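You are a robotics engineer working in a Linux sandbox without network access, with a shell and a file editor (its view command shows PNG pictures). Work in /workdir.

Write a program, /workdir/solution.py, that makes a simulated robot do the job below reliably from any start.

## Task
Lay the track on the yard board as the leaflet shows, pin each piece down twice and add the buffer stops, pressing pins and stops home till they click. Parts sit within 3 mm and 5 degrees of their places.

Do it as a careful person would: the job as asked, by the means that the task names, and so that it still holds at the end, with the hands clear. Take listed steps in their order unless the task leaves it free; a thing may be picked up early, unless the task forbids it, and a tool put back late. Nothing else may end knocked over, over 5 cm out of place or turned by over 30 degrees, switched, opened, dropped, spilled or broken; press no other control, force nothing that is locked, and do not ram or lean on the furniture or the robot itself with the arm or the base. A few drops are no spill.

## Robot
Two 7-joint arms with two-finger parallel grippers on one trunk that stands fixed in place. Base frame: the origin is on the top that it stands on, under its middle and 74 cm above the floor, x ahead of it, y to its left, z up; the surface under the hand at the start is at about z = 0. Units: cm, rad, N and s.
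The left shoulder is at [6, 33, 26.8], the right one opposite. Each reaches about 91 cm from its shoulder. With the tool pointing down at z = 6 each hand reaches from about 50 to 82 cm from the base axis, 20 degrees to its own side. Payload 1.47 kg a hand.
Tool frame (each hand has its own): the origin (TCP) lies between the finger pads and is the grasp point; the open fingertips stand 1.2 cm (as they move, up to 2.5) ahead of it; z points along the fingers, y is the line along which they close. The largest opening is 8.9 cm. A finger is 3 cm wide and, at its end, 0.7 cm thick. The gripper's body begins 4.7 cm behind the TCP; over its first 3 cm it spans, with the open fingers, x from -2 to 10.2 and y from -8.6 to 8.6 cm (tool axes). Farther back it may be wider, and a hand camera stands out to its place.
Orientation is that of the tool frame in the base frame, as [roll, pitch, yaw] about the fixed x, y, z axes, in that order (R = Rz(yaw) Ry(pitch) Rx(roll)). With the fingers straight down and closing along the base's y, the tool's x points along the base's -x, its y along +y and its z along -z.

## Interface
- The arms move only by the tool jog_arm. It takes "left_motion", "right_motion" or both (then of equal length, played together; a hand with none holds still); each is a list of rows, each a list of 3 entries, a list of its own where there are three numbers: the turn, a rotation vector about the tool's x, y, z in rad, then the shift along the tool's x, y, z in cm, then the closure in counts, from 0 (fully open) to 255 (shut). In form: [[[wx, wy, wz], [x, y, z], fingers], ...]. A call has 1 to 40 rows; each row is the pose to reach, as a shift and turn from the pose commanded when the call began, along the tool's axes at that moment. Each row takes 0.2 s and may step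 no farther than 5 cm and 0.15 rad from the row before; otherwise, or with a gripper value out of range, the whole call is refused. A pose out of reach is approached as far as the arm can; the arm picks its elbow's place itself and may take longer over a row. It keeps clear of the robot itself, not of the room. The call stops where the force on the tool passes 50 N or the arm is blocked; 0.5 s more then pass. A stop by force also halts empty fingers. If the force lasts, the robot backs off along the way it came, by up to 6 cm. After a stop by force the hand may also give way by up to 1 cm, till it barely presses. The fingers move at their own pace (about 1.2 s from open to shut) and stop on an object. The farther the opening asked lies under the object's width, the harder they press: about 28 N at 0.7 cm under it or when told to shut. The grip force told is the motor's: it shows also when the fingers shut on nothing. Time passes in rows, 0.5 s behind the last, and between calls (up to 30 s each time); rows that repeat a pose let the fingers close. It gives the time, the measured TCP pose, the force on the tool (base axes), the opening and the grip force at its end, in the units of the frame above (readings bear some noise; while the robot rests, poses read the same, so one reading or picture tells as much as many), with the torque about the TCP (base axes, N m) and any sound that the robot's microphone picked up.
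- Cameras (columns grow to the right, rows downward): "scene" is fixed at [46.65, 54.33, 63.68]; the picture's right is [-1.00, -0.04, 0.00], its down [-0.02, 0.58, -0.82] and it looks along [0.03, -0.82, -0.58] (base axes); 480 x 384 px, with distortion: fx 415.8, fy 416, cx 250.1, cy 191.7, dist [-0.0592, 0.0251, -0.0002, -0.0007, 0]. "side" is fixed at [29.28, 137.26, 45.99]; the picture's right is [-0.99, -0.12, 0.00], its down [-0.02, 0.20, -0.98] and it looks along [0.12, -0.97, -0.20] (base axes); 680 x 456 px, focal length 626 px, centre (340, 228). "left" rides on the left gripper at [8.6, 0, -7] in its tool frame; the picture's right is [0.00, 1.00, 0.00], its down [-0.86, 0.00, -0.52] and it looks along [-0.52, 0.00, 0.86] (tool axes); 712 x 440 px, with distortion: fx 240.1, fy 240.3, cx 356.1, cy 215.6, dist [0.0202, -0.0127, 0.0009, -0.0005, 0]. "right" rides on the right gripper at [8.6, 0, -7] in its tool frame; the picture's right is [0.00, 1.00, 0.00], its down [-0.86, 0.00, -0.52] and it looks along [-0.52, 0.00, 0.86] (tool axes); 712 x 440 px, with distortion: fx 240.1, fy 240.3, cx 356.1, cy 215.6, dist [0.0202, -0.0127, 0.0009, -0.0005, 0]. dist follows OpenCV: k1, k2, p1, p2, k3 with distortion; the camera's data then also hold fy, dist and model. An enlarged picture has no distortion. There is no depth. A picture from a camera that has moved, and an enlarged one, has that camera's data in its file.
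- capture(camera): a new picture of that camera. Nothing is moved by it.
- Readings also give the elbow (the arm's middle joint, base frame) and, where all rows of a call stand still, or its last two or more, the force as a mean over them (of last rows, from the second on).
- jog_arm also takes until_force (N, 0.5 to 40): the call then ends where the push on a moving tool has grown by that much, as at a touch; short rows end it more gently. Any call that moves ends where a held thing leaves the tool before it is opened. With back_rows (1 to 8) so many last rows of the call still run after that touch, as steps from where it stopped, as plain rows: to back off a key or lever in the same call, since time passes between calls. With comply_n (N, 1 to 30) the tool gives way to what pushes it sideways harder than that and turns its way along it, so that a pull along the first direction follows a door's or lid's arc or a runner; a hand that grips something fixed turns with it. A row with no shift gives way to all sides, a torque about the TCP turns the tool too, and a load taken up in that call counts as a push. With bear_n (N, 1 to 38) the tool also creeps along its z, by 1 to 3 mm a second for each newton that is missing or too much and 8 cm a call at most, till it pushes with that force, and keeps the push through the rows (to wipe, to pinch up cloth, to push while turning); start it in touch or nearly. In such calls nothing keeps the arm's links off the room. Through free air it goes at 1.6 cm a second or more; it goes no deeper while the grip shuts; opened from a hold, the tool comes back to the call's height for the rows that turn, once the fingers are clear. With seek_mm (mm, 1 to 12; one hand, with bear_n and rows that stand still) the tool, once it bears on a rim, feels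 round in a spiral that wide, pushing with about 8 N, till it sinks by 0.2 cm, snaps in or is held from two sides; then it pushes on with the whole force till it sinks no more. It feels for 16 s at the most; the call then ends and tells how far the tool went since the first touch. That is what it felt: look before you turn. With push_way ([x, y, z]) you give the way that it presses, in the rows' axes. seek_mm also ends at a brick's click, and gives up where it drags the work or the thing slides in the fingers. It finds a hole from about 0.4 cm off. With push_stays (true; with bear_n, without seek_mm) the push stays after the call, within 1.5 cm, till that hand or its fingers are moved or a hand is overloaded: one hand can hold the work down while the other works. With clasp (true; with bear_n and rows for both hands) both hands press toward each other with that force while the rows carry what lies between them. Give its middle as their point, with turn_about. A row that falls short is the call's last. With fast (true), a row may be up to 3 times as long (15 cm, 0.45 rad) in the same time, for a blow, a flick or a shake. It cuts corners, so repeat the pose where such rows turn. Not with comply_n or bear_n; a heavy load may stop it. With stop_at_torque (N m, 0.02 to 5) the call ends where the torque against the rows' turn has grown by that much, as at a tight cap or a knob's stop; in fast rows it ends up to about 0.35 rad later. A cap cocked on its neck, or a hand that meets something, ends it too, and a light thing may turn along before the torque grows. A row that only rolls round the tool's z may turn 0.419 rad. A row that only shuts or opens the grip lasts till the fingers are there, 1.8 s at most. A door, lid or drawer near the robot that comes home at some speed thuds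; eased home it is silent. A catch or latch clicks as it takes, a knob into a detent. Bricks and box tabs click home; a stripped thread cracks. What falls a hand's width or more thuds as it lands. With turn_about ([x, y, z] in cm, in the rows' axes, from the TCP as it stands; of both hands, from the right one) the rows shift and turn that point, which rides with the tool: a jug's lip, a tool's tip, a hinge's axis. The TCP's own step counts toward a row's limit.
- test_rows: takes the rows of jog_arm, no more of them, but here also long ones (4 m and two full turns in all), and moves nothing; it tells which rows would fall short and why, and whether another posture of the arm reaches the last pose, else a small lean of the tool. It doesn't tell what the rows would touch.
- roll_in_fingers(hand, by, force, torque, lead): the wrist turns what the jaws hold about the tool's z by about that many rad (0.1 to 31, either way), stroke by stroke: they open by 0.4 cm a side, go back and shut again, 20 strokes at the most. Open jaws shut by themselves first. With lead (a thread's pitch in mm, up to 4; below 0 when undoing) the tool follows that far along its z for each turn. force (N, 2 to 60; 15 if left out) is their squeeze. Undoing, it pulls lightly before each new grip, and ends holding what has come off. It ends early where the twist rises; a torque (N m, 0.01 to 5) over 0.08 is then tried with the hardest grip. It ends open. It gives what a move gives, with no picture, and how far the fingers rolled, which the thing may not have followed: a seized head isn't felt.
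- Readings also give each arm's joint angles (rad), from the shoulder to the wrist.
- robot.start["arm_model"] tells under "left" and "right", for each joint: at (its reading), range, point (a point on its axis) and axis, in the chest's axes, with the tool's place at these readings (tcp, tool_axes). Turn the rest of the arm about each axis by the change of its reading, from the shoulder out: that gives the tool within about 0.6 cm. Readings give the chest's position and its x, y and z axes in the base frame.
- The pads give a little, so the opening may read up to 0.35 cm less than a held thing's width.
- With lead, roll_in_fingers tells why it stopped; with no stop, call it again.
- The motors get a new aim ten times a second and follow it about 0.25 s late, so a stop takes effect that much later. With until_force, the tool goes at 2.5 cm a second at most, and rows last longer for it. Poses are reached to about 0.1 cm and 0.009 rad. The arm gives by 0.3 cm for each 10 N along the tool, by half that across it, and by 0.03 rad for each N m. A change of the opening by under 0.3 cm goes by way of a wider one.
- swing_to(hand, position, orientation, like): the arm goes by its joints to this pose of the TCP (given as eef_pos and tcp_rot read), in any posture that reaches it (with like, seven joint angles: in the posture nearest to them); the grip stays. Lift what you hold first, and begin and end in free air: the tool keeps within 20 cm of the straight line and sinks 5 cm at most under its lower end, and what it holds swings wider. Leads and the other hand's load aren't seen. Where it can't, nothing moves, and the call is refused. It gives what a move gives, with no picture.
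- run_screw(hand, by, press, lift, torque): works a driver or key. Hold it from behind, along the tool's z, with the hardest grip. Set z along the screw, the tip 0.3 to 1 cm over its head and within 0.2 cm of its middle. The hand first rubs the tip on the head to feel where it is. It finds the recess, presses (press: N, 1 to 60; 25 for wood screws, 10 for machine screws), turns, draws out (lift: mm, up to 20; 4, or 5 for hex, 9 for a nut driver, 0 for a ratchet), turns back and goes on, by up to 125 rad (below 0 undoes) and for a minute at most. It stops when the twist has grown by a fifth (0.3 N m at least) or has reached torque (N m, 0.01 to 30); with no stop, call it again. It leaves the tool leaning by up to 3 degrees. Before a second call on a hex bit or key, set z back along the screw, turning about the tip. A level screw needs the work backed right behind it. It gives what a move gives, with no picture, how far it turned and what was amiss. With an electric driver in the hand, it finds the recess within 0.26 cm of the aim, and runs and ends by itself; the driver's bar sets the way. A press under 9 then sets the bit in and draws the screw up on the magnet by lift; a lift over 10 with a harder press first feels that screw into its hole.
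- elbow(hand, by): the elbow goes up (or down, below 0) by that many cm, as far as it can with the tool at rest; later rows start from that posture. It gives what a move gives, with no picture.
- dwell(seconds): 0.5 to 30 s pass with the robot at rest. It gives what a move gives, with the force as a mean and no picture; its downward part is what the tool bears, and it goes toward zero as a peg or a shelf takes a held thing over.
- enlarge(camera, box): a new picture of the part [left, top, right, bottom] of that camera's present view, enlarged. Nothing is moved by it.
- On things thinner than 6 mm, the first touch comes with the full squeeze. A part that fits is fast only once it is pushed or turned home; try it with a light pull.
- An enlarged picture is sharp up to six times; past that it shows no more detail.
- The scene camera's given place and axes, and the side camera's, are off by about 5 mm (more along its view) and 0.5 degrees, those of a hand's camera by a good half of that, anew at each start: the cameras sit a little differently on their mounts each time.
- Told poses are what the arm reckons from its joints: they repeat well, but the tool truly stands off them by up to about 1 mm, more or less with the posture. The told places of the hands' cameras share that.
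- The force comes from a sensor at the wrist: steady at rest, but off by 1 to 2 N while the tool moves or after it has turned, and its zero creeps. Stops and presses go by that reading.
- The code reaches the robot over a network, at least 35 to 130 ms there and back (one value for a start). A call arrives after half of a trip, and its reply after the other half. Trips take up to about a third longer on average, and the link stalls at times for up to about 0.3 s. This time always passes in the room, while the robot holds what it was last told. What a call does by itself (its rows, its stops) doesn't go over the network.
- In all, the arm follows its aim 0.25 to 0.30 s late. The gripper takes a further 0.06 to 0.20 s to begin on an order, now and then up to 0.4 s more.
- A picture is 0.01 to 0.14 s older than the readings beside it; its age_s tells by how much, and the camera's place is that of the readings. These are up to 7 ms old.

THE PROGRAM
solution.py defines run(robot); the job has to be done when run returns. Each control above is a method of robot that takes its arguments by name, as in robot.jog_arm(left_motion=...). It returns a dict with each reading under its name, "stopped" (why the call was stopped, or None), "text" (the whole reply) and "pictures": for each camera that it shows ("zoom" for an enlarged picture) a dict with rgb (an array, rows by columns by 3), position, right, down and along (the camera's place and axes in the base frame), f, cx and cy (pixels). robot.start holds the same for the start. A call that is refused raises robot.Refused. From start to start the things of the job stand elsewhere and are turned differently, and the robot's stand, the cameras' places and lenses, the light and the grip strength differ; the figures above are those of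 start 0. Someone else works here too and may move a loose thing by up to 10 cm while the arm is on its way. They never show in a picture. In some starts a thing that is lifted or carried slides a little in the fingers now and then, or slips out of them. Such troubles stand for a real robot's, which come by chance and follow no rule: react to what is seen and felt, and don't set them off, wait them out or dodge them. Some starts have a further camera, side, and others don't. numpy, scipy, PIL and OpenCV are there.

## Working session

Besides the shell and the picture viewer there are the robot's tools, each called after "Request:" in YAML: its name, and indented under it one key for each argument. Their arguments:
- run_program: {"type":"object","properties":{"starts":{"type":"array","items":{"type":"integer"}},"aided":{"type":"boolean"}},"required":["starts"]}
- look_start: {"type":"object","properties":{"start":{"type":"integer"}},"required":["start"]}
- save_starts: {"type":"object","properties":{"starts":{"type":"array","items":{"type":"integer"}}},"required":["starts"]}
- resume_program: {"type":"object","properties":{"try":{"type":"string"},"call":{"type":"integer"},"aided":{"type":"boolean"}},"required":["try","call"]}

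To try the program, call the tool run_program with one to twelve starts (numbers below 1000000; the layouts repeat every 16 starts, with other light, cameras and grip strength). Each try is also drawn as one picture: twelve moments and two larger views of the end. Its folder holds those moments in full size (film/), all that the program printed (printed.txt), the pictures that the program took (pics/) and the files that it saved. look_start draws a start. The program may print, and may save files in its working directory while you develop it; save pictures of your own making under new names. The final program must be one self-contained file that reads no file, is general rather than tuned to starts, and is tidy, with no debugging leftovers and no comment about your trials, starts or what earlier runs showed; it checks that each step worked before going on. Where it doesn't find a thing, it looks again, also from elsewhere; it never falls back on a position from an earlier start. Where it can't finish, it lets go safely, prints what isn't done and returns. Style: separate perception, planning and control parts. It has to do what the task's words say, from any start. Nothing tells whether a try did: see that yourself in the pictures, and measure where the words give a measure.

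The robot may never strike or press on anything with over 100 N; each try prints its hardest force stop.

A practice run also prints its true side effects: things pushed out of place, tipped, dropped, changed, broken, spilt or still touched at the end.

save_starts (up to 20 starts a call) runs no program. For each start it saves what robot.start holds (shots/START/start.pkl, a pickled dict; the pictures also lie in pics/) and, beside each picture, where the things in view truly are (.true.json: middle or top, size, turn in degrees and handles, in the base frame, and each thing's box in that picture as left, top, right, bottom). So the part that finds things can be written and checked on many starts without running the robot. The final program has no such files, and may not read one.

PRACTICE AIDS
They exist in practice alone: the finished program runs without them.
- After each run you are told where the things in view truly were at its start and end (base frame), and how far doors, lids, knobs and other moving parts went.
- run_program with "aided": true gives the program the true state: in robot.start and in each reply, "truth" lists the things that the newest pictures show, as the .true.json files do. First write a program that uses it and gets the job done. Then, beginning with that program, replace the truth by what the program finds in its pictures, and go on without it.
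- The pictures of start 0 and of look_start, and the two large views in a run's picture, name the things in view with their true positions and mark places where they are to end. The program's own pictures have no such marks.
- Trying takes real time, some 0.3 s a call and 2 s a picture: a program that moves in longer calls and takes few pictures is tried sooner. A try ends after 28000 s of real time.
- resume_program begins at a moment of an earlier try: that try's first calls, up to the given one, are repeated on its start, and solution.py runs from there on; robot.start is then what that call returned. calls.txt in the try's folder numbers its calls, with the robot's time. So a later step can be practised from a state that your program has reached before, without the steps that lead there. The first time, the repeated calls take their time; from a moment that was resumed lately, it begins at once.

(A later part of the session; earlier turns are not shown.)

```bash
cd /workdir && cat src/d2_grasp.py src/d1_plan.py
```

```text
class Relief:
    """The heights of the things on the table, as a map."""

    CELL = 0.1

    def __init__(self, bench, boxes):
        self.to_map = inv(bench @ pose((-70, -45, 0)))
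        heights = np.zeros((750, 1500), np.float32)
        for points in sorted((box.corners() for box in boxes), key=lambda points: points[:, 2].max()):
            cells = np.round(apply(self.to_map, points)[:, :2] / self.CELL).astype(np.int32)
            cv2.fillConvexPoly(heights, cv2.convexHull(cells), float(points[:, 2].max()))
        self.maps = {0: heights}

    def at(self, points, margin=0.0):
        """The greatest height within that margin of each point."""
        if margin not in self.maps:
            self.maps[margin] = ndimage.maximum_filter(self.maps[0], 2 * round(margin / self.CELL) + 1)
        cells = np.round(apply(self.to_map, points)[..., :2] / self.CELL).astype(int)
        cells = np.clip(cells, 0, np.array(self.maps[0].shape[::-1]) - 1)
        return self.maps[margin][cells[..., 1], cells[..., 0]]


Grasp = collections.namedtuple("Grasp", "name tool width opening cost")


def grasps_at(name, tips, axes, width, cost):
    """Grasps with the middle of the shut fingertips at that point, from a roomy and from a narrow opening."""
    tool = backed(pose(tips, axes), fingertip(width))
    return [Grasp(name, tool, width, width + room, cost + extra) for room, extra in ((1.4, 0), (0.7, 1))]


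def needle_grasps(pin):
    """Ways to hold a lying pin by its needle, with the head standing out on the side away from the camera."""
    axis = pin.frame[:3, 2]
    if not -0.3 < axis[2] < 0.75:
        return []
    axes = axes_from(axis[2] * axis - EZ, axis)
    return [grasp for depth, cost in ((0.48, 0), (0.33, 1.5)) for gap in (0.2, 0.5) for grasp in grasps_at(
        "needle", pin.middle + axes @ (HEAD_HALF + gap + FINGER_HALF, 0, depth), axes, 0.14, cost + 3 * (gap - 0.2))]


def top_grasps(pin, depth=HEAD_GRIP):
    """Ways to hold a pin that stands on its needle, with the fingertips that far under the middle of its head."""
    axis = pin.frame[:3, 2]
    if axis[2] > -0.9:
        return []
    return [grasp for yaw in compass(12) for grasp in grasps_at(
        "top", pin.middle + depth * axis, axes_from(axis, heading(yaw)), 2 * HEAD_RADIUS, 0)]


def pinches(pin, axes):
    """Grasps with these tool axes that get a bite on both sides of a pin's head and keep off its needle.

    One costs the more, the higher and the steeper the pin would still be when it is let go over the table.
    """
    def cover(points):
        return np.minimum(FINGER_HALF - 0.1 - np.abs(points[:, 0] - offset), depth - points[:, 2]).max(initial=-1)

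    to_tool = pin.frame[:3, :3].T @ axes
    head, needle = np.vstack(HEAD_SOLIDS) @ to_tool, np.outer(np.linspace(HEAD_HALF, NEEDLE_END, 16), to_tool[2])
    half, slant = head[:, 1].max(), np.arcsin(min(abs(to_tool[2, 1]), 1))
    sides, needle = [head[side * head[:, 1] > half - 0.03] for side in (1, -1)], needle[np.abs(needle[:, 1]) > half + 0.05]
    down, grasps = setting_way(Part("pin", pose(axes=to_tool.T))), []
    steepness = max(0, abs(down @ to_tool[2]) - 0.2)
    for depth, offset in itertools.product((0.45, 0.28, 0.1, -0.05, -0.17), np.arange(-7, 8) * 0.25):
        bite = min(0.6, *map(cover, sides))
        if bite > 0.12 and cover(needle) < -0.16:
            drop = max(0, down @ (offset, 0, depth) + np.abs(down) @ (FINGER_HALF, half + 0.7, 0) - (head @ down).max())
            cost = 14 * (0.6 - bite) + 1.2 * offset ** 2 + 5 * np.sin(2 * slant) + 6 * drop + 12 * steepness
            grasps += grasps_at("move", pin.middle + axes @ (offset, 0, depth), axes, 2 * half, cost)
    return grasps


def head_grasps(pin, relief):
    """Ways to lift a pin by its head: for each way to point the tool, the best one that has room."""
    chosen = []
    for yaw, tilt in itertools.product(bearing(pin.frame[:3, 2]) + compass(16), (0, 20, -20, 40, -35, 55)):
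        best, least = [], np.inf
        for grasp in sorted(pinches(pin, pointing_down(yaw, tilt * DEG)), key=lambda grasp: grasp.cost):
            cost = grasp.cost + tightness(grasp, relief) if grasp.cost < least else np.inf
            if cost < least:
                best, least = [grasp._replace(cost=grasp.cost + abs(tilt) / 15)], cost
        chosen += best
    return chosen


def stop_grasps(stop):
    """Ways to hold a stop: across its width with the beam toward the camera to fit it, or anyhow to move it."""
    grasps, axes = [], stop.frame[:3, :3]
    if axes[2, 2] > 0.999:
        for tilt, offset, height in itertools.product((0, 15, -15), (0, 0.6, -0.6), (1.0, 1.5)):
            tips = apply(stop.frame, (offset, 0, height + FINGER_HALF * np.sin(abs(tilt) * DEG)))
            cost = abs(tilt) / 10 + abs(offset) + 3 * (height - 1)
            grasps += grasps_at("fit", tips, axes @ pointing_down(np.pi, tilt * DEG), STOP_WIDTH, cost)
    middle = apply(stop.frame, 1.45 * EZ)
    for closing, width, extra in ((axes[:, 1], STOP_WIDTH, 0), (axes[:, 0], 2.5, 3)):
        if abs(closing[2]) < 0.6:
            for side, tilt, offset, depth in itertools.product((-1, 1), (0, 25, 45, -25), (0, 0.8, -0.8), (0.5, 0, -0.4)):
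                tool = axes_from(closing[2] * closing - EZ, side * np.cross(EZ, closing)) @ rot(tilt * DEG * EY)
                still_off = angle_between(setting_way(stop.moved(inv(pose(axes=tool)))), -axes[:, 2] @ tool)
                cost = 8 + extra + abs(tilt) / 25 + abs(offset) - 3 * depth + 6 * still_off
                grasps += grasps_at("move", middle + tool @ (offset, 0, depth), tool, width, cost)
    return grasps


def piece_grasps(piece):
    """Ways to hold a track piece by its ballast, or if need be by its rails, so that the camera sees both rings."""
    bend, grasps = ROADS[piece.kind][0], []
    best, lengths = (4.0, (4.0, 4.6, 5.2)) if piece.kind == "point" else (8.4, np.arange(3.4, 13.5))
    holds = [("fit", TRACK_WIDTH, 0.38, tilt, (tilt / 9) ** 2) for tilt in (0, 7, 14, 21, 28)]
    holds += [("rails", RAILS_WIDTH, 0.82, 0, 14)]
    for length, back, (name, width, height, tilt, cost) in itertools.product(lengths, (0, np.pi), holds):
        share = length / PIECE_LENGTH
        extra = (length + FINGER_HALF) ** 2 / (2 * CURVE_RADIUS) if piece.kind == "point" else 0.0
        tips = road(bend, share, extra / 2) + (height + FINGER_HALF * np.sin(tilt * DEG)) * EZ
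        axes = piece.frame[:3, :3] @ pointing_down(bend * CURVE_ANGLE * share + back, tilt * DEG)
        for grasp in grasps_at(name, apply(piece.frame, tips), axes, width + extra, cost + 0.25 * abs(length - best)):
            sight = apply(inv(grasp.tool) @ piece.frame, rings_of(piece.kind)) - CAMERA_PLACE
            angles = np.arctan2(-sight[:, 0], sight[:, 2])
            if -6.5 * DEG < angles.min() and angles.max() < 65 * DEG:
                grasps.append(grasp)
    return grasps


def alike(grasp, other):
    """Whether two grasps are of one sort and close along much the same line."""
    return other is not None and grasp.name == other.name and abs(grasp.tool[:3, 1] @ other.tool[:3, 1]) > 0.95


@functools.lru_cache
def finger_undersides(width, opening):
    """Points under all that the fingers sweep as they shut from that opening, in the tool frame."""
    tip, points = max(fingertip(width), fingertip(opening)), []
    for half, thickness, back in ((FINGER_HALF - 0.05, 0.72, 0), (1.1, 1.45, 1.0), (1.6, 2.2, 3.6)):
        points += [(x, side * y, tip - back) for x in np.linspace(-half, half, 13) for side in (-1, 1)
                   for y in np.linspace(width / 2, opening / 2 + thickness, 6)]
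    return np.array(points + [(x, side * (opening / 2 + y), tip - back) for x in (-FINGER_HALF, FINGER_HALF)
                              for side in (-1, 1) for y in (0, 0.7) for back in np.arange(0.4, 3, 0.4)])


def hand_is_clear(relief, tool, opening):
    """Whether the gripper's body and camera stay over the things on the table."""
    spheres = hand_spheres(opening)
    spheres = spheres[spheres[:, 2] < -3]
    centres = apply(tool, spheres[:, :3])
    return np.all(centres[:, 2] - spheres[:, 3] > relief.at(centres, 2.0) + 0.3)


def tightness(grasp, relief):
    """A cost that grows as the room for the hand shrinks; infinite where there is none."""
    points, cost = apply(grasp.tool, finger_undersides(grasp.width, grasp.opening)), np.inf
    for margin, price in ((0, 7), (0.1, 3), (0.3, 0.7), (0.6, 0)):
        if np.any(points[:, 2] < relief.at(points, margin) + 0.04):
            break
        cost = price
    return cost if np.isfinite(cost) and hand_is_clear(relief, grasp.tool, grasp.opening) else np.inf


def pushing_chains(part, bench, relief):
    """Ways for shut fingertips to come down behind a hemmed-in part and push it to where there is more room.

    Returns the chains of poses and their costs.
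    """
    height = min(relief.at(part.middle) + 0.8, part.middle[2] + 0.3)
    outline = part.corners()[part.corners()[:, 2] > height - 0.05] - part.middle
    surround = np.array([radius * heading(angle) for radius in (1.2, 2, 2.8) for angle in compass(16)])
    chains, costs = [], []
    for angle, length in itertools.product(bearing(bench[:3, 0]) + compass(8), (3, 5, 7)):
        way, side = heading(angle), heading(angle + np.pi / 2)
        shifts = np.outer(np.linspace(0, length, 2 * length), way)
        end = part.middle + shifts[-1]
        if relief.at(part.middle + shifts, 0.3).max() > height - 0.6 or apply(inv(bench), end)[1] < -24:
            continue
        crowding = np.maximum(relief.at(end + surround) - relief.at(end) - 0.7, 0).mean()
        for yaw, aside in itertools.product(compass(4), np.linspace(-1, 1, 27)):
            axes = pointing_down(angle + yaw)
            behind = (outline @ way).min() - np.abs(way @ axes) @ (FINGER_HALF, 0.72, 0) - 0.3
            tool = backed(pose(part.middle * LEVEL + behind * way + aside * side + height * EZ, axes), fingertip(0))
            cost = max(tightness(Grasp("push", pose(shift) @ tool, 0, 0, 0), relief) for shift in shifts[::-2])
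            if np.isfinite(cost + tightness(Grasp("push", tool, 0, 0, 0), relief)):
                chains.append([*approach(tool, 0), pose(shifts[-1]) @ tool])
                costs.append(cost + 20 * crowding + 0.2 * length + 2 * abs(aside))
    return chains, np.array(costs)


def places_of(goal):
    """The frames in which a part fills its place; a straight may lie either way round."""
    return [goal.frame] + [goal.frame @ flat_pose(PIECE_LENGTH, 0, 0, np.pi)] * (goal.kind == "straight")


def neighbours(part, others, gap):
    """Those of the others that come within that gap of the part, the nearest first."""
    gaps = [distance_to(part.boxes(), other.corners()).min() for other in others]
    return [others[k] for k in np.argsort(gaps) if gaps[k] < gap and others[k] is not part]


def lowest_point(tool, opening, load=None):
    """The height of the lowest point of the fingers and their load."""
    points = corners((-FINGER_HALF, -opening / 2 - 0.7, 0), (FINGER_HALF, opening / 2 + 0.7, fingertip(opening)))
    if load is not None:
        shape = np.vstack([*HEAD_SOLIDS, NEEDLE_END * EZ])
        points = np.vstack([points, apply(load.frame, shape) if load.kind == "pin" else load.corners()])
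    return apply(tool, points)[:, 2].min()


def approach(tool, opening, load=None):
    """The way down to this pose, from the height at which the hand is carried about."""
    return [raised(tool, max(1.5, CARRY_HEIGHT - lowest_point(tool, opening, load))), tool]


def way_inward(pin, bench, relief):
    """Offsets that take a pin from the table's edge, low over what lies there, before it is lifted higher."""
    if apply(inv(bench), pin.middle)[1] > -22:
        return []
    inward = 7 * bench[:3, 1]
    lift = (relief.at(pin.middle + np.outer(np.linspace(0, 1, 8), inward), 4.6).max() + 0.6) * EZ
    return [0.5 * EZ, lift, lift + inward]


def pinning_chains(load, ring):
    """Ways to bring a held pin's needle to a ring: each begins with the camera straight over it."""
    upright = axes_from(load.frame[:3, 2] + 2 * EZ, EX).T
    tip, chains = apply(load.frame, NEEDLE_END * EZ), []
    for yaw in compass(12):
        axes = pointing_down(yaw) @ upright
        over, tool = approach(pose(ring - axes @ tip, axes), 2 * HEAD_RADIUS, load)
        chains.append([pose(-CAMERA_PLACE[0] * heading(yaw)) @ over, over, tool])
    return chains


def hands_fit(hold, grasp):
    """Whether one hand can come down to the grasp while the other, shut, stays in the holding pose."""
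    still, moving = hand_spheres(0), hand_spheres(grasp.opening)
    centres = np.array([apply(tool, moving[:, :3]) for tool in approach(grasp.tool, grasp.opening)])
    return (norm(centres[:, :, None] - apply(hold, still[:, :3])) - moving[:, 3:] - still[:, 3]).min() > 0.8


def setting_way(load):
    """The direction in the tool frame that should point down as the load is set on the table."""
    axis = load.frame[:3, 2]
    if load.kind != "pin":
        down = -axis
    else:
        down = -EX if abs(axis[2]) > 0.85 else unit(EZ - axis[2] * axis)
    lean = min(angle_between(down, EZ), (50 if down[0] < 0 else 30) * DEG)
    return np.cos(lean) * EZ + np.sin(lean) * unit(down * LEVEL)


def lying(pin):
    """The pin as it lies once it has tipped over."""
    return Part("pin", pin_pose(pin.middle, heading(bearing(pin.frame[:3, 2]))))


def free_spots(scene, relief, size, shoulders):
    """Flat, empty spots of that radius on the table or the tray, the best for both arms first."""
    spots = apply(scene.bench, grid_points((28, 13), 1.0) + (32, -9, 0))
    levels = Relief(scene.bench, scene.fixtures()).at(spots)
    rim = relief.at(spots[:, None] + 0.7 * size * np.array([heading(angle) for angle in compass(12)]))
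    good = (relief.at(spots, size) < levels + 0.01) & (rim.min(axis=1) > levels - 0.01) & (np.abs(levels - BOARD_TOP) > 0.01)
    spots[:, 2] = levels
    cost = sum(0.2 * np.maximum(0, np.abs(norm((spots - shoulder)[:, :2]) - 48) - 14) for shoulder in shoulders)
    cost += 0.3 * np.maximum(0, 20 - norm(spots)) + 0.5 * levels + 0.04 * np.abs(apply(inv(scene.bench), spots)[:, 1] + 8)
    chosen = []
    for spot in spots[good][np.argsort(cost[good])]:
        if all(norm(spot - other) > 4 for other in chosen):
            chosen.append(spot)
    return chosen[:5]


def setting_poses(load, opening, spots, relief):
    """Tool poses that set the load down on one of the spots, and their costs."""
    down, poses, costs = setting_way(load), [], []
    middle = apply(load.frame, 1.2 * EZ) if load.kind == "pin" else load.middle
    for (rank, spot), yaw in itertools.product(enumerate(spots), compass(12)):
        axes = pointing_down(yaw) @ axes_from(down, EX).T
        tool = pose(spot - axes @ middle, axes)
        tool = raised(tool, spot[2] + 0.05 - lowest_point(tool, opening, load))
        if hand_is_clear(relief, tool, opening + 1.5):
            poses.append(tool)
            costs.append(0.5 * rank)
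    return poses, costs


def taking_poses(pin, giver):
    """For the hand that takes a pin from the other: two poses to look from, the way in, and the grasp."""
    grasp = backed(pose(apply(pin, HEAD_GRIP * EZ), axes_from(pin[:3, 2], giver[:3, 2])), fingertip(2 * HEAD_RADIUS))
    return [grasp @ pose((2.5, side, -6.5)) for side in (-6.5, 6.5)] + [backed(grasp, 2.2), grasp]


def offering_poses(load, bench, side):
    """Poses, low over the middle of the table, in which the hand of that side holds a pin's head out to the other."""
    poses, costs = [], []
    for along, aside, yaw in itertools.product((14, 20, 26, 32, 38, 44), (-6, -12), (0, 20, -20, 40, -40)):
        axes = pointing_down((yaw + (90 if side == "left" else -90)) * DEG, -41 * DEG)
        poses.append(pose(apply(bench, (along, aside, CARRY_HEIGHT + 2.4)) - axes @ load.middle, axes))
        costs.append(abs(along - 38) / 15 + abs(aside) / 20 + abs(yaw) / 60)
    return poses, costs


def holding_poses(scene, relief, pin):
    """Poses in which shut fingers, leaning away from a pin in the cork, hold its tray down; and their costs.

    A pose costs the more, the harder it must press so that the pull does not tip the tray over one of its edges.
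    """
    on_cork = grid_points(CORK_HALF - 1.3, 1.9) + CORK_TOP * EZ
    on_tray = [(x, -7.6, TRAY_TOP) for x in (-10, -7.8, 0, 7.8)] + [(-14.25, y, BATTEN_TOP) for y in (-3, 0.5)]
    edges, pulled = np.array(TRAY_BLOCKS[0])[:, :2], apply(inv(scene.tray), pin.middle)[:2]
    poses, costs = [], []
    for place in np.vstack([on_cork, on_tray]):
        spot = apply(scene.tray, place)
        away = (spot - pin.middle) * LEVEL
        if 5.5 < norm(away) < 14 and relief.at(spot, 2.0) < spot[2] + 0.1:
            for yaw, tilt in itertools.product(bearing(-away) + np.arange(-90, 91, 30) * DEG, (42, 52)):
                axes = pointing_down(yaw, tilt * DEG)
                tool = pose(spot - axes @ (-FINGER_HALF, 0, fingertip(0)), axes)
                if heading(yaw) @ EY < 0.2 and hand_is_clear(relief, tool, 0):
                    poses.append(tool)
                    costs.append(8 * np.max((edges - pulled) / (edges - place[:2])))
    return poses, np.array(costs)


def search_offsets(first, spacing):
    """Where to try next round a spot that was missed: along the first direction, then all round."""
    angles = bearing(first) + np.array([0, 180, 60, 240, 120, 300]) * DEG
    return [np.zeros(3)] + [spacing * heading(angle) for angle in angles] + [side * 2 * spacing * unit(first) for side in (1, -1)]


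def hand_spheres(opening):
    """Coarse spheres (x, y, z, radius) round a hand and its camera, in the tool frame."""
    half = opening / 2
    spheres = [(8.8, 0, -7.3, 2.4), (6.8, 0, -11, 1.2), (4.5, 0, -15, 1.2), (-5.4, 0, -10.5, 2.6),
               (-5.4, 0, -13, 2.6), (0, 0, -17, 4.6), (0, 0, -21, 4.6)]
    for side in (-1, 1):
        spheres += [(0, side * (half + 0.4), 0.5, 2.0), (0, side * (half + 1), -2.0, 2.0),
                    (0, side * (3.5 + 0.7 * half), -5.5, 2.2), (0, side * 2.4, -8, 3.8), (0, side * 2.2, -12.5, 4.2)]
    return np.array(spheres)


def arm_spheres(model, postures, opening):
    """Centres and radii of spheres round the upper arm, forearm, wrist and hand."""
    tools, points, axes = model.forward(postures)
    shoulder, upper, elbow, wrist = (points[:, j] for j in (1, 2, 3, 4))
    along = axes[:, 4] * np.sign(np.sum(axes[:, 4] * (wrist - elbow), axis=1, keepdims=True))
    forward = tools[:, :3, 2]
    hub = points[:, 6] + forward * np.sum((wrist - points[:, 6]) * forward, axis=1, keepdims=True)
    links = [(0.55 * shoulder + 0.45 * upper, 6.5), (0.25 * shoulder + 0.75 * upper, 6.5), (upper, 5.5),
             (elbow, 9.0), (wrist - 26 * along, 6.0), (wrist - 19 * along, 5.0), (wrist - 13 * along, 5.0),
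             (wrist - 7 * along, 6.0), (wrist, 7.5), (hub, 5.0)]
    hand = hand_spheres(opening)
    centres = hand[:, :3] @ tools[:, :3, :3].transpose(0, 2, 1) + tools[:, None, :3, 3]
    return (np.concatenate([np.stack([centre for centre, _ in links], axis=1), centres], axis=1),
            np.concatenate([[radius for _, radius in links], hand[:, 3]]))


LINK_SPHERES = 10
CARRY_HEIGHT = 6.2
ROBOT_STAND = [Box(pose(), (-5, -5, 0), (5, 5, 9)), Box(pose(), (-11, -2.6, 9), (7.3, 2.6, 11)),
               Box(pose((0, 0, 11), rot(-20 * DEG * EY)), (-2.5, -2.5, 0), (2.5, 2.5, 80))]


def room_behind(bench):
    """The leaflet and the wall; bench is the board's frame with y pointing toward the leaflet."""
    leaflet = bench @ pose((0, 10.5, 0), rot(-30 * DEG * EX))
    return [Box(leaflet, (-42, 0, 0), (42, 1, 31)), Box(bench, (-200, 50.5, 0), (200, 90, 200))]


def is_definite(postures):
    """With the upper arm upright its twist is not fixed by the tool's pose, and the robot takes it out."""
    return (np.abs(postures[..., 1]) > 0.06) | (np.abs(postures[..., 2]) < 0.15)


class Planner:
    """Chooses postures for one arm, and ways between them that keep clear of the room and the other arm."""

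    def __init__(self, model):
        self.model = model
        self.room = list(ROBOT_STAND)
        self.columns = [model.shoulder, model.shoulder * (1, -1, 1)]
        self.refused = collections.deque(maxlen=40)

    def clearance(self, postures, opening, other=None):
        """The least gap to the room, the robot itself and the other arm's spheres, for each posture."""
        centres, radii = arm_spheres(self.model, postures, opening)
        gaps = distance_to(self.room, centres) - radii
        gaps[:, :LINK_SPHERES] = np.minimum(gaps, centres[..., 2] - radii - 6)[:, :LINK_SPHERES] - 1
        for column, first in zip(self.columns, (9, 0)):
            offset = centres - column
            offset[..., 2] = np.maximum(offset[..., 2], 0)
            girth = np.interp(centres[..., 2], (12, 20), (6.5, 9.5))
            gaps[:, first:] = np.minimum(gaps, norm(offset) - girth - radii)[:, first:]
        least = gaps.min(axis=1)
        own = norm(centres[:, :7, None] - centres[:, None, LINK_SPHERES:]) - radii[:7, None] - radii[LINK_SPHERES:]
        least = np.minimum(least, own.min(axis=(1, 2)) + 1)
        if other is not None:
            apart = norm(centres[:, :, None] - other[0]) - radii[:, None] - other[1]
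            least = np.minimum(least, apart.min(axis=(1, 2)))
        return least

    def options(self, chains, current, opening):
        """Ways to run through chains of tool poses: (strain, chain's number, first posture), the best first."""
        if not chains:
            return []
        seeds = [np.vstack([self.model.seeds(chain[0]), current]) for chain in chains]
        number = np.repeat(np.arange(len(chains)), len(seeds[0]))
        chains = np.array(chains)
        flanges = chains[..., :3, 3] - 24 * chains[..., :3, 2]
        near = (norm(flanges - self.model.shoulder).max(axis=1) < 80)[number]
        q, first, number, cost = np.vstack(seeds)[near], None, number[near], np.zeros(near.sum())
        for step in range(chains.shape[1]):
            if not len(q):
                return []
            q, good = self.model.solve(chains[number, step], q)
            first = q if first is None else first
            margin, gap, dexterity = self.model.margin(q), self.clearance(q, opening), self.model.dexterity(q)
            good &= (margin > 0.03) & (np.abs(q[:, 6]) < self.model.high[6] - 0.12)
            good &= (np.abs(q - first).max(axis=1) < 2.2) & (gap > 0.3) & (dexterity > 0.07) & is_definite(first)
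            strain = (8 * np.maximum(0, 0.4 - margin) + 0.5 * np.maximum(0, 3 - gap)
                      + 30 * np.maximum(0, 0.2 - dexterity) + 0.8 * np.abs(q[:, 2]) + 0.3 * np.abs(q[:, 4]))
            q, first, number, cost = q[good], first[good], number[good], np.maximum(cost, strain)[good]
        cost += 0.2 * np.abs(first - current).max(axis=1)
        cost += np.minimum(sum(np.abs(first - posture)[:, :5].max(axis=1) < 0.35 for posture in self.refused), 8)
        return [(cost[k], number[k], first[k]) for k in np.argsort(cost)]

    def route(self, start, goal, opening, other, load=None):
        """Postures to swing through, or None. The hand and its load (points in the tool frame) pass over the kit."""
        outline = hand_spheres(opening)
        if load is not None:
            outline = np.vstack([outline, np.column_stack([load, np.zeros(len(load))])])

        def gaps(postures):
            rows = self.model.forward(postures)[0][:, 2]
            lowest = (rows[:, :3] @ outline[:, :3].T + rows[:, 3:] - outline[:, 3]).min(axis=1)
            return np.minimum(self.clearance(postures, opening, other), lowest - (CARRY_HEIGHT - 1.7))

        def is_clear(stops):
            legs = [np.linspace(a, b, 3 + int(np.abs(a - b).max() / 0.07)) for a, b in zip(stops, stops[1:])]
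            path = np.vstack(legs)
            places = self.model.forward(path)[0][:, :3, 3]
            wanted = np.min([gap - 0.3 + 0.1 * norm(places - end) for gap, end in zip(gaps(ends), places[[0, -1]])], 0)
            return all(map(self.can_swing, legs)) and np.all(gaps(path) >= np.minimum(wanted, 1.0))

        ends = np.array([start, goal])
        for vias in self.detours(start, goal, straight=load is not None):
            if all(map(is_definite, vias)) and is_clear([start, *vias, goal]):
                return [*vias, goal]
        return None

    def detours(self, start, goal, straight):
        """Lists of postures to pass on the way, from the plainest to the most roundabout."""
        def between(shares):
            seeds = start + np.outer(shares, goal - start)
            return seeds, self.model.forward(seeds)[0]

        first, last = between([0, 1])[1]
        if straight and pose_gap(first, last)[0] > 15:
            shares = np.linspace(0, 1, 2 + int(pose_gap(first, last)[0] / 15))[1:-1]
            seeds, targets = between(shares)
            for lift in (0, 2):
                targets[:, :3, 3] = first[:3, 3] + np.outer(shares, last[:3, 3] - first[:3, 3]) + lift * EZ
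                vias, good = self.model.solve(targets, seeds)
                if good.all():
                    yield vias
        yield []
        roomy = self.model.shoulder * (1, 0.7, 0) + (38, 0, 0)
        for lift, draw in ((0, 0), (3, 0), (6, 0), (3, 0.4), (10, 0), (8, 0.4), (18, 0), (16, 0.5), (10, 1), (22, 1)):
            for shares in ([0.5], [0.0], [1.0], [0.25, 0.75], [0.0, 1.0], [0.0, 0.5, 1.0]):
                seeds, targets = between(shares)
                targets[:, :2, 3] += draw * (roomy - targets[:, :3, 3])[:, :2]
                targets[:, 2, 3] += lift
                vias, good = self.model.solve(targets, seeds)
                if good.all():
                    yield vias

    def can_swing(self, leg):
        """Whether the tool keeps near enough to the straight line for a swing to be accepted."""
        places = self.model.forward(leg)[0][:, :3, 3]
        line = np.linspace(places[0], places[-1], len(places))
        return norm(places - line).max() < 16 and places[:, 2].min() > line[:, 2].min() - 3.5


# What a pair of views is to show: that radius round a point. The two eyes stand apart along the bearing
# "across" if one is given, and look from straight above or slantwise from a side (a level unit vector).
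Sight = collections.namedtuple("Sight", "point radius across side", defaults=(None, np.zeros(3)))


def stereo_poses(point, distance, mount, yaw, lean):
    """Two tool poses side by side, from which the camera has the point above its fingers in the picture."""
    rig, axes, poses = rot(lean) @ rot(yaw * EZ), pointing_down(0, 14 * DEG), []
    for way in unit([(0, -0.27, 1), (0, 0.27, 1)]) @ rig.T:
        tool = pose(point + distance * way - rig @ axes @ mount[:3, 3], rig @ axes)
        poses.append(pose(way / way[2] * max(0, CARRY_HEIGHT - 1.2 - lowest_point(tool, 3))) @ tool)
    return poses


def sight_gap(point, eye, boxes):
    """How near the line of sight passes to any of the boxes."""
    lengths = np.geomspace(1.2, norm(eye - point), 24)
    return distance_to(boxes, point + np.outer(lengths, unit(eye - point))).min()


def stereo_choices(sight, mount, room, nearby, lean, poor_eyes):
    """Pairs of poses that give the sight, leaning off it by that angle, and their costs.

    They look past the room and the nearby things, and rather not from where the camera has looked in vain.
    """
    distance, pairs, costs = np.interp(sight.radius, (5, 10, 19, 20), (20, 24, 36, 42)), [], []
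    for way in compass(8 if lean else 1):
        slant = lean * heading(way) + 25 * DEG * np.cross(EZ, sight.side)
        for yaw in compass(8 if lean else 16):
            pair = stereo_poses(sight.point, distance, mount, (sight.across or 0) + np.pi / 2 + yaw, slant)
            eyes = [apply(tool, mount[:3, 3]) for tool in pair]
            if min(sight_gap(sight.point, eye, room) for eye in eyes) > 2:
                hidden = max(0, 1.3 - min(sight_gap(sight.point, eye, nearby) for eye in eyes))
                tried = sum(norm(eye - poor) < 5 for eye in eyes for poor in poor_eyes)
                askew = 0 if sight.across is None else abs(np.sin(yaw))
                pairs.append(pair)
                costs.append(8 * hidden + 5 * lean + 2 * tried + 5 * askew)
    return pairs, costs
```

```bash
cd /workdir && for f in runs/0[2-3]*/log.txt; do grep -H -E "lost the (straight|curve|point)" $f | cut -c1-220; done | head -30; cat exp/dbg.py; cat lg; ls runs | tail -12
```

```text
runs/027_start52/log.txt:!! 292 set_piece the right hand lost the straight
runs/030_start60/log.txt:!! 224 set_piece the right hand lost the curve
runs/034_start65/log.txt:!! 250 pick the right hand lost the straight
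runs/034_start75/log.txt:!! 251 pick the right hand lost the straight
runs/036_start80/log.txt:!! 216 set_piece the right hand lost the curve
runs/038_start88/log.txt:!! 50 pick the right hand lost the point

import time,pickle,traceback,base64,zlib
np.set_printoptions(precision=2,suppress=True,linewidth=250)
LOG=open('log.txt','w')
def log(*a): print(*a,file=LOG,flush=True)
_call=Link.call
NCALL=[0]; HANDS={}; JOB=[]; RESUME=None; MAXCALL=2500; STOP_AFTER=None; NOTES=[]
class Halt(BaseException): pass
def _c(self,name,**k):
    if NCALL[0]>=MAXCALL: raise Halt()
    NCALL[0]+=1
    q0=self.readings.get('%s_joint angles'%k.get('hand'))
    try: r=_call(self,name,**k)
    except Trouble as e: log('#',NCALL[0],'REFUSED',e); NCALL[0]-=1; raise
    h=k.get('hand') or k.get('camera') or ('left' if 'left_motion' in k else 'right')
    if name=='swing_to': print(NCALL[0],h,*q0,*np.round(k['like'],3),*r[h+'_joint angles'],file=open('swings.txt','a'))
    if name in('capture','enlarge'):
        p=r['pictures']['zoom' if name=='enlarge' else h]
        R=self.readings
        pickle.dump(dict(cam=h,pic={a:b for a,b in p.items() if a!='rgb'},sig=int(np.asarray(p['rgb'],np.int64).sum()),read={a:b for a,b in R.items() if a.startswith(('left_','right_'))},truth=r.get('truth'),mount=HANDS[h].mount if h in HANDS else None),open('v%04d.pkl'%NCALL[0],'wb'))
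        log('#',NCALL[0],'pic',h[0])
    elif name!='test_rows':
        log('#',NCALL[0],name[:3],h[0],'t%.0f'%r['time'],uv(r[h+'_eef_pos']),'F',np.array(r[h+'_force']),'w',r[h+'_grip_width'],'uf' if 'until_force' in k else '',r['stopped'] or '',[l for l in r['text'].split('\n') if not l.startswith(('left_','right_','time','chest','stopped','hardest','stops so')) and 'joints allow' not in l and 'mean' not in l] or '')
    return r
Link.call=_c
def uv(p):
    B=JOB[0].scene.bench
    return np.array(p) if B is None else apply(inv(B),p)
def desc(p):
    if isinstance(p,Part):
        B=JOB[0].scene.bench; a=(p.frame[:3,2] if p.kind=='pin' else p.frame[:3,0])@B[:3,:3]
        return '%s(%.2f,%.2f,%.2f|%.0f,%.0f)'%(p.kind,*uv(p.middle),bearing(a)/DEG,np.arcsin(np.clip(a[2],-1,1))/DEG)
    if isinstance(p,Sight): return '%s r%d'%(uv(p.point).round(1),p.radius)
    if isinstance(p,Hand): return p.side
    if isinstance(p,Way): return 'Way(%.1f %s %s %s)'%(p.cost,desc(p.part),p.hand.side,[(g.name,round(g.opening,1),round(g.cost,1)) for g in p.grasps[:1]])
    if isinstance(p,(float,int,bool,np.floating,np.bool_)): return '%.2f'%p
    if isinstance(p,np.ndarray) and p.shape==(3,): return str(uv(p))
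    if p is None: return 'None'
    return ''
def wrap(owner,name,before=True):
    f=owner[name] if isinstance(owner,dict) else getattr(owner,name)
    def g(*a,**k):
        if before: log('>',name,*map(desc,a))
        try: r=f(*a,**k)
        except Exception as e:
            if not hasattr(e,'told'):
                e.told=1; log('!!',NCALL[0],name,e if isinstance(e,Trouble) else traceback.format_exc()); NOTES.append('%d:%s'%(NCALL[0],str(e)[:60]))
            raise
        if not before: log('=',name,*map(desc,a),'->',desc(r))
        return r
    if isinstance(owner,dict): owner[name]=g
    else: setattr(owner,name,g)
for _o,_ns in ((Scout,'calibrate inspect observe measure_place find get_bearings'),(Handler,'pick put_down move_aside clear_round push_clear hand_over pull_from_cork tug'),(Job,'set_piece insert_pin push_in press_home recover review attempt stand_clear')):
    for _n in _ns.split():
        if hasattr(_o,_n): wrap(_o,_n)
for _n in 'find_held_pin find_held_piece pin_slide ring_error find_in_both mount_from_fingers'.split(): wrap(globals(),_n,False)
_upd=Scene.update
def _u(self,views,centre,radius):
    t=time.process_time(); n=len(self.done); r=_upd(self,views,centre,radius)
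    log('PAIR',NCALL[0]-2,NCALL[0],'x',np.round(centre,2).tolist(),radius,'cpu%.1f'%(time.process_time()-t),*map(desc,r),'doubts',*[uv(d) for d in self.doubts],'tray' if self.tray is not None else 'NOTRAY','UNDONE' if len(self.done)<n else '')
    return r
Scene.update=_u
def _pack(job):
    sc=job.scene; P=lambda p:None if p is None else (p.kind,p.frame)
    return dict(n=NCALL[0],start=JOB[1],scene={k:v for k,v in vars(sc).items() if k not in('loose','done','measured')},loose=[P(p) for p in sc.loose],done=[STEPS.index(s) for s in sc.done],measured={STEPS.index(s):v for s,v in sc.measured.items()},
        hands={s:dict({k:v for k,v in vars(h).items() if k not in('link','other','planner','lens','load')},load=P(h.load)) for s,h in HANDS.items()})
_att=Job.attempt
def _a(self,step):
    if STOP_AFTER is not None and STEPS.index(step)>STOP_AFTER: raise Halt()
    log('STEP',STEPS.index(step),'call',NCALL[0]); pickle.dump(_pack(self),open('s%04d.pkl'%NCALL[0],'wb')); return _att(self,step)
Job.attempt=_a
_ini=Job.__init__
def _i(self,robot):
    st=pickle.loads(zlib.decompress(base64.b64decode(RESUME))) if RESUME else None
    now=dict(robot.start)
    if st:
        robot.start.update(st['start']); robot.start['pictures']={h:dict(p,rgb=np.zeros((440,712,3))) for h,p in st['start']['pictures'].items()}
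    _ini(self,robot); HANDS.update(left=self.left,right=self.right)
    s0={k:v for k,v in robot.start.items() if k not in('text','truth')}; s0['pictures']={h:{a:b for a,b in p.items() if a!='rgb'} for h,p in s0['pictures'].items()}
    JOB[:]=[self,s0]
    if st:
        self.link.readings.update(now); sc=self.scene; vars(sc).update(st['scene']); NCALL[0]=st['n']
        sc.loose=[Part(*p) for p in st['loose']]; sc.done=[STEPS[k] for k in st['done']]; sc.measured={STEPS[k]:v for k,v in st['measured'].items()}; self.handler.tried=[]
        for s,h in HANDS.items(): vars(h).update(st['hands'][s]); h.load=h.load and Part(*h.load)
        self.scout.set_board(sc.board,sc.bench); self.scout.get_bearings=lambda p:None
Job.__init__=_i
_run=run
def run(robot):
    try: _run(robot)
    except Halt: print('halted')
    except Exception: log(traceback.format_exc()); print(traceback.format_exc()[-600:])
    print(NCALL[0],'calls',len(NOTES),'troubles')
#!/bin/bash
# lg RUN_START [lo hi] : log without calls, or with calls between lo and hi
f=runs/${1/_/_start}/log.txt
if [ -z "$2" ]; then grep -v '^#' $f | cut -c1-${W:-330}; else awk -v a=$2 -v b=$3 '/^# /{n=$2} n>=a && n<=b' $f | cut -c1-${W:-230}; fi
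037_start83
038_start80
038_start81
038_start83
038_start85
038_start88
038_start91
039_start80
039_start81
039_start83
039_start85
039_start91
```

```bash
cd /workdir && cat lib.py | head -90; cat src/c4_board.py | sed -n 1,100p
```

```text
import glob,pickle,os,sys,time,json
from PIL import Image
for _f in sorted(glob.glob('/workdir/src/*.py')): exec(compile(open(_f).read(),_f,'exec'))
np.set_printoptions(precision=3,suppress=True,linewidth=200)
def save(f,a): Image.fromarray(np.clip(np.asarray(a),0,255).astype(np.uint8)).save(f)
def start(i): return pickle.load(open(f'shots/{i}/start.pkl','rb'))
def toolof(r,h): return pose(r[h+'_eef_pos'],Rotation.from_euler('xyz',r[h+'_tcp_rot']).as_matrix())
def views(d,only=None):
    ix=f'{d}/index.json'
    if not os.path.exists(ix): json.dump({str(int(np.array(Image.open(f).convert('RGB'),np.int64).sum())):f for f in glob.glob(d+'/pics/*.png')},open(ix,'w'))
    sig=json.load(open(ix)); out={}
    for f in sorted(glob.glob(d+'/v*.pkl')):
        n=int(f[-8:-4])
        if only is not None and n not in only: continue
        r=pickle.load(open(f,'rb'))
        if str(r['sig']) not in sig: continue
        r['pic']['rgb']=np.array(Image.open(sig[str(r['sig'])]).convert('RGB')); v=View(r['pic']); v.told=v.frame; v.cam=r['cam']; v.truth=r['truth']; v.read=r['read']; v.n=n
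        if v.cam in('left','right'): v.tool=toolof(r['read'],v.cam); v.opening=r['read'][v.cam+'_grip_width']
        if r.get('mount') is not None: v.frame=v.tool@r['mount']
        elif (d,v.cam) in MOUNTS: v.frame=v.tool@MOUNTS[d,v.cam]
        out[n]=v
    return out
def ortho(v,F,x0,x1,y0,y1,z,res):
    X,Y=np.meshgrid(np.arange(x0,x1,res),np.arange(y1,y0,-res)); m=v.project(apply(F,np.stack([X,Y,X*0+z],-1))).astype(np.float32)
    return cv2.remap(v.rgb,m[...,0],m[...,1],cv2.INTER_LINEAR)
def grid(ims,n):
    h=max(i.shape[0] for i in ims);w=max(i.shape[1] for i in ims)
    M=np.zeros((h*((len(ims)+n-1)//n),w*n,3),np.uint8)
    for k,i in enumerate(ims): M[k//n*h:k//n*h+i.shape[0],k%n*w:k%n*w+i.shape[1]]=np.clip(i if i.ndim==3 else i[...,None],0,255)
    return M
def label(im,t): 
    im=np.ascontiguousarray(np.clip(im,0,255).astype(np.uint8)); cv2.putText(im,str(t),(3,14),0,.5,(0,255,255),1,cv2.LINE_AA); return im
MOUNTS=pickle.load(open('/workdir/exp/mounts.pkl','rb')) if os.path.exists('/workdir/exp/mounts.pkl') else {}
NOM=pose([8.6,0,-7],Rotation.from_matrix(np.array([[0,1,0],[-.8556,0,-.5177],[-.5177,0,.8556]]).T).as_matrix())
def runs(p): return sorted(glob.glob('runs/%s_*'%p),key=lambda s:int(s.split('start')[1]))
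def trueboard(d):
    import tr
    t=[t for t in tr.truth(int(d.split('start')[1])%16) if t['name']=='yard board'][0]; return flat_pose(*t['centre'][:2],0,t['yaw']*DEG)
def drawpin(v,P,o=None,r=2.4,size=260):
    c=v.project(apply(P,[0,0,.6])); s=size/(2*r*v.scale(P[:3,3])); A=np.array([[s,0,size/2-s*c[0]],[0,s,size/2-s*c[1]]])
    im=np.ascontiguousarray(np.clip(cv2.warpAffine(v.rgb,A,(size,size),flags=cv2.INTER_CUBIC)*1.3,0,255).astype(np.uint8)); f=lambda p:np.round((p*s+A[:,2])*16).astype(np.int32)
    m=np.zeros((size,size),np.uint8)
    for so in HEAD_SOLIDS: cv2.fillConvexPoly(m,cv2.convexHull(f(v.project(apply(P,so)))),1,shift=4)
    for k in cv2.findContours(m,cv2.RETR_EXTERNAL,cv2.CHAIN_APPROX_NONE)[0]:
        for p in k[::3,0]: im[p[1],p[0]]=(0,255,0)
    cv2.circle(im,tuple(int(x) for x in f(v.project(apply(P,[0,0,NEEDLE_END])))),40,(0,255,0),1,cv2.LINE_AA,4)
    if o is not None:
        for p in f(o.pixels[::2])//16:
            if 0<=p[0]<size and 0<=p[1]<size: im[p[1],p[0]]=(0,200,255)
    return im
def pairs(d):
    V=views(d); out=[]
    for l in open(d+'/log.txt'):
        if l.startswith('PAIR'):
            w=l.split(); p=np.array(eval(l[l.index('['):l.index(']')+1])); r=float(l[l.index(']')+1:].split()[0])
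            if int(w[1]) in V and int(w[2]) in V: out.append(((V[int(w[1])],V[int(w[2])]),p,r))
    return out
def truepins(d):
    import tr
    return [t for t in tr.truth(int(d.split('start')[1])%16) if t['name']=='push pin']
def crop(v,p,r,size=260,gain=1.3):
    c=v.project(p); s=size/(2*r*v.scale(p)); A=np.array([[s,0,size/2-s*c[0]],[0,s,size/2-s*c[1]]])
    im=np.ascontiguousarray(np.clip(cv2.warpAffine(v.rgb,A,(size,size),flags=cv2.INTER_CUBIC)*gain,0,255).astype(np.uint8))
    return im,lambda P:np.round((v.project(P)*s+A[:,2])*16).astype(np.int32)
def rd(r): return 'runs/'+r.replace('_','_start')
def loadjob(r,n):
    """the job as at the last attempt begun at or before call n, with the readings of the last picture at or before n"""
    d=rd(r); pick=lambda c:pickle.load(open([f for f in sorted(glob.glob(d+'/%s0*.pkl'%c)+glob.glob(d+'/%s1*.pkl'%c)) if int(f[-8:-4])<=n][-1],'rb'))
    st=pick('s')
    class Rb: pass
    rb=Rb(); rb.start=dict(st['start']); rb.start['pictures']={h:dict(p,rgb=np.zeros((440,712,3))) for h,p in st['start']['pictures'].items()}
    J=Job(rb); sc=J.scene; vars(sc).update(st['scene'])
    try: J.link.readings.update(pick('v')['read'])
    except IndexError: pass
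    sc.loose=[Part(*p) for p in st['loose']]; sc.done=[STEPS[k] for k in st['done']]; sc.measured={STEPS[k]:v for k,v in st['measured'].items()}
    for h in (J.left,J.right): vars(h).update(st['hands'][h.side]); h.load=h.load and Part(*h.load)
    J.scout.set_board(sc.board,sc.bench); J.uv=lambda p:apply(inv(sc.bench),p); J.xy=lambda *p:apply(sc.bench,p)
    J.near=lambda *p:min(sc.loose,key=lambda q:norm(J.uv(q.middle)[:2]-p))
    return J
def best_match(evidence, places, marks, blanks, yaws):
    """The level pose at which the evidence is high on the marks and low on the blanks, and its score."""
    cell = norm(places[0, 1] - places[0, 0])
    points = np.vstack([marks, blanks])
    weights = np.r_[np.full(len(marks), 1 / len(marks)), np.full(len(blanks), -1 / len(blanks))]
    reach = int(norm(points[:, :2]).max() / cell) + 3
    best = None, -np.inf
    for yaw in yaws:
        template = np.zeros((2 * reach + 1,) * 2, np.float32)
        columns, rows = np.round(apply(turn(yaw * EZ), points)[:, :2].T / cell).astype(int) + reach
        np.add.at(template, (rows, columns), weights)
        scores = cv2.filter2D(np.float32(evidence), -1, template, borderType=cv2.BORDER_CONSTANT)
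        place, score = peak_place(scores, places)
        if score > best[1]:
            best = flat_pose(place[0], place[1], 0, yaw), score
    return best


def grid_points(half, step):
    x, y = np.meshgrid(*[np.linspace(-size, size, int(2 * size / step) + 1) for size in half])
    return np.column_stack([x.ravel(), y.ravel(), np.zeros(x.size)])


def board_pattern():
    """Points on the dark shoulders that line the roads, and points on the board's bare wood."""
    def lines(offset):
        return np.vstack([apply(place, road(bend, np.linspace(0, 1, 60), offset)) * LEVEL
                          for kind, place in LAYOUT for bend in ROADS[kind]])

    def away_from(points, others, gap):
        return points[norm(points[:, None] - others).min(axis=1) > gap]

    shoulders = away_from(np.vstack([lines(2.05), lines(-2.05)]), lines(0), 2.0)
    return shoulders, away_from(grid_points(BOARD_HALF - (3.5, 1), 0.45), shoulders, 0.9)


def match_board(view, centre, radius, cell, yaws):
    """The board's likeliest pose by the pattern of its shoulders, and a score that is near 1 for a full match."""
    gray, places = patch(view, view.gray, centre * LEVEL + (BOARD_TOP + 0.1) * EZ, radius, cell)
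    shade = np.log(gray + 10)
    width = int(0.9 / cell) * 2 + 1
    lines = cv2.morphologyEx(shade, cv2.MORPH_BLACKHAT, cv2.getStructuringElement(cv2.MORPH_ELLIPSE, (width, width)))
    evidence = np.minimum(lines / 0.4, 1) * in_sight(view, places, 2)
    return best_match(ndimage.gaussian_filter(evidence, 0.6), places, *board_pattern(), yaws)


def fit_holes(views, guess, holes):
    """The level pose near the guess at which these holes show in the views, or None; and how often one showed."""
    pairs = [(hole, find_hole(view, apply(guess, hole), 0.7))
             for view in views for hole in holes[in_sight(view, apply(guess, holes))]]
    pairs = [pair for pair in pairs if pair[1] is not None]
    while len(pairs) >= 9:
        holes, seen = map(np.array, zip(*pairs))
        frame = flat_fit(holes, seen, 0)
        errors = norm(apply(frame, holes) - seen)
        if errors.max() < 0.2:
            return frame, len(pairs)
        del pairs[errors.argmax()]
    return None, 0


def find_board(views, guess):
    """The board's exact pose from views that show most of it, or None."""
    yaws = bearing(guess[:3, 0]) + np.arange(-8, 8.1, 0.5) * DEG
    rough = max((match_board(view, guess[:3, 3], 40, 0.2, yaws) for view in views), key=lambda match: match[1])[0]
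    return fit_holes(views, rough, HOLES)[0]


def find_cork(views, centre, radius, bench):
    """The frame of the tray with the cork block, by the block's orange top and its holes, or None."""
    evidence = []
    for view in views:
        warmth, places = patch(view, np.log((view.rgb[..., 0] + 5) / (view.rgb[..., 1] + 5)),
                               centre * LEVEL + CORK_TOP * EZ, radius + 10, 0.2)
        evidence.append(np.where(warmth < 0.7, np.maximum(warmth, 0), 0) * in_sight(view, places))
    around = grid_points(CORK_HALF + 1, 0.25)
    inside = np.all(np.abs(around[:, :2]) < CORK_HALF, axis=1)
    rim = inside & np.any(np.abs(around[:, :2]) > CORK_HALF - 1.5, axis=1)
    yaws = bearing(bench[:3, 0]) + np.arange(-45, 46, 2) * DEG
    rough = best_match(np.min(evidence, axis=0), places, around[rim], around[~inside], yaws)[0]
    fits = [fit_holes(views, rough @ pose(shift * EX), CORK_HOLES) for shift in np.arange(-4, 5) * 0.925]
    tray, count = max(fits, key=lambda fit: fit[1])
    return tray if count > 12 and all(in_sight(view, apply(tray, CORK_HOLES), 6).all() for view in views) else None


def bench_frame(views, board):
    """The board's frame, turned if need be so that y points away from the side where the loose red parts lie."""
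    lead = 0
    for view in views:
        if 10 < view.eye[2]:
            rows, columns = np.nonzero(red_mask(view))
            x, y, _ = apply(inv(board), view.on_level(np.column_stack([columns, rows]), 1.2)).T
            lead += np.sum(np.sign(y)[(np.abs(x) < 50) & (np.abs(y) > 9) & (np.abs(y) < 30)])
    return board if lead < 0 else board @ turn(np.pi * EZ)
```

```bash
cd /workdir && for r in "027_52 292" "030_60 224" "034_65 250" "034_75 251" "036_80 216" "038_88 50"; do set -- $r; echo "== $1: $(cat runs/${1/_/_start}/printed.txt | tr '\n' ' ' | cut -c1-150)"; W=150 ./lg $1 $(($2-5)) $(($2)) | grep '^#' | grep -v pic; W=260 ./lg $1 $2 $(($2+22)) | grep -E '^PAIR' | grep -oE "(straight|curve|point)\([^)]*\)" | tr '\n' ' '; echo; done
```

```text
== 027_52: Giving up: the pin does not go into its place Not done: 4 x pin, 2 x stop 599 calls 16 troubles 
# 288 jog r t440 [-26.04 -22.3    4.45] F [-0.1  0.  -0.1] w 4.65 uf  
# 289 jog r t442 [-26.04 -22.31   4.48] F [0.2 0.  0.2] w 3.27   
# 290 jog r t444 [-26.04 -22.23   9.5 ] F [-0.1  0.   0. ] w 3.2   
# 291 swi r t445 [-25.8  -21.87   9.42] F [ 0.1 -0.1 -0.4] w 0.0  stopped (right hand): the held thing left the tool; the commanded pose is now the me
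# 292 jog r t447 [-25.75 -22.04   9.42] F [ 0.1 -0.1  0. ] w 4.8   
straight(-30.59,-22.39,2.15|1,0) straight(-30.54,-22.41,2.15|1,0) 
== 030_60: Done. 1130 calls 11 troubles 
# 220 jog r t338 [-1.23  2.48  5.47] F [-0.1 -0.1 -0.3] w 3.32 uf  
# 221 jog r t339 [-1.42  2.41  5.43] F [-0.3  0.1 -0.2] w 3.32   
# 222 jog r t340 [-1.4   2.42  5.43] F [ 0.1 -0.1 -0.3] w 3.32   
# 223 jog r t340 [-1.42  1.64  6.02] F [ 5.6 10.8  7.7] w 0.84 uf stopped in row 2 (right hand): the force on the tool changed by as much as was asked
# 224 jog r t343 [-1.42  1.64  6.03] F [ 0.  -0.2  0.2] w 4.84   
curve(-1.32,2.20,2.95|22,0) curve(-1.28,2.22,2.95|22,0) curve(-1.28,2.22,2.95|22,0) straight(-31.82,-21.96,2.15|-4,0) 
== 034_65: Giving up: the stop does not go into its place Not done: 1 x stop 808 calls 19 troubles 
# 245 jog r t388 [-30.36 -22.83   5.31] F [ 0.1 -0.1  0. ] w 4.64 uf  
# 247 jog r t390 [-30.37 -22.85   4.28] F [ 0.1  0.1 -0.4] w 4.64 uf  
# 248 jog r t392 [-30.37 -22.86   4.33] F [ 0.  -0.1  0.2] w 3.28   
# 249 jog r t394 [-30.38 -22.84   9.28] F [ 0.1  0.2 -0.3] w 0.0   
# 250 jog r t395 [-30.37 -22.85   9.25] F [ 0.1 -0.1 -0.1] w 4.83   
straight(-30.61,-22.69,2.15|-7,0) straight(-30.60,-22.72,2.15|-7,0) 
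== 034_75: Done. 817 calls 3 troubles 
# 246 jog r t388 [-26.83 -22.01   5.53] F [0.  0.1 0.1] w 4.64   
# 248 jog r t390 [-26.82 -21.98   4.52] F [ 0.  -0.1  0. ] w 4.64 uf  
# 249 jog r t392 [-26.83 -22.     4.56] F [ 0.1 -0.2  0.1] w 3.28   
# 250 jog r t393 [-26.83 -21.98   9.45] F [ 0.1  0.  -0.7] w 1.32   
# 251 jog r t395 [-26.85 -22.01   9.5 ] F [ 0.1  0.  -0.1] w 4.72   
straight(-31.38,-21.82,2.15|-4,0) straight(-31.35,-21.84,2.15|-4,0) 
== 036_80: Done. 796 calls 4 troubles 
# 212 jog r t344 [-11.29 -13.2    4.15] F [0.1 0.  0.1] w 4.72 uf  
# 213 jog r t346 [-11.29 -13.2    4.16] F [-0.1  0.   0.4] w 3.35   
# 214 jog r t347 [-11.29 -13.2    9.09] F [ 0.2 -0.2 -0.4] w 3.35   
# 215 swi r t349 [-6.14 -5.29  9.16] F [0.1 0.1 0. ] w 0.0  stopped (right hand): the held thing left the tool; the commanded pose is now the measured
# 216 jog r t351 [-6.15 -5.3   9.16] F [0.1 0.  0.1] w 4.8   
curve(-6.31,-6.91,2.95|14,0) curve(-6.27,-6.90,3.29|14,0) 
== 038_88: Giving up: the point does not go into its place Not done: 1 x point, 3 x straight, 1 x curve 55 calls 1 troubles 
# 45 jog r t92 [  6.91 -19.18   5.05] F [-0.3  0.1  0.1] w 5.09 uf  
# 47 jog r t93 [  6.92 -19.15   4.05] F [-0.1  0.1 -0.2] w 5.09 uf  
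# 48 jog r t95 [  6.93 -19.15   4.06] F [0.  0.3 0. ] w 3.65   
# 49 jog r t97 [  6.9  -19.16   8.99] F [ 0.1  0.2 -0.4] w 0.0  stopped in row 5 (right hand): the held thing left the tool; the commanded pose is now
# 50 jog r t98 [  6.9  -19.16   8.98] F [0.  0.1 0.1] w 5.2   
point(11.26,-19.30,2.15|-2,0) 
```

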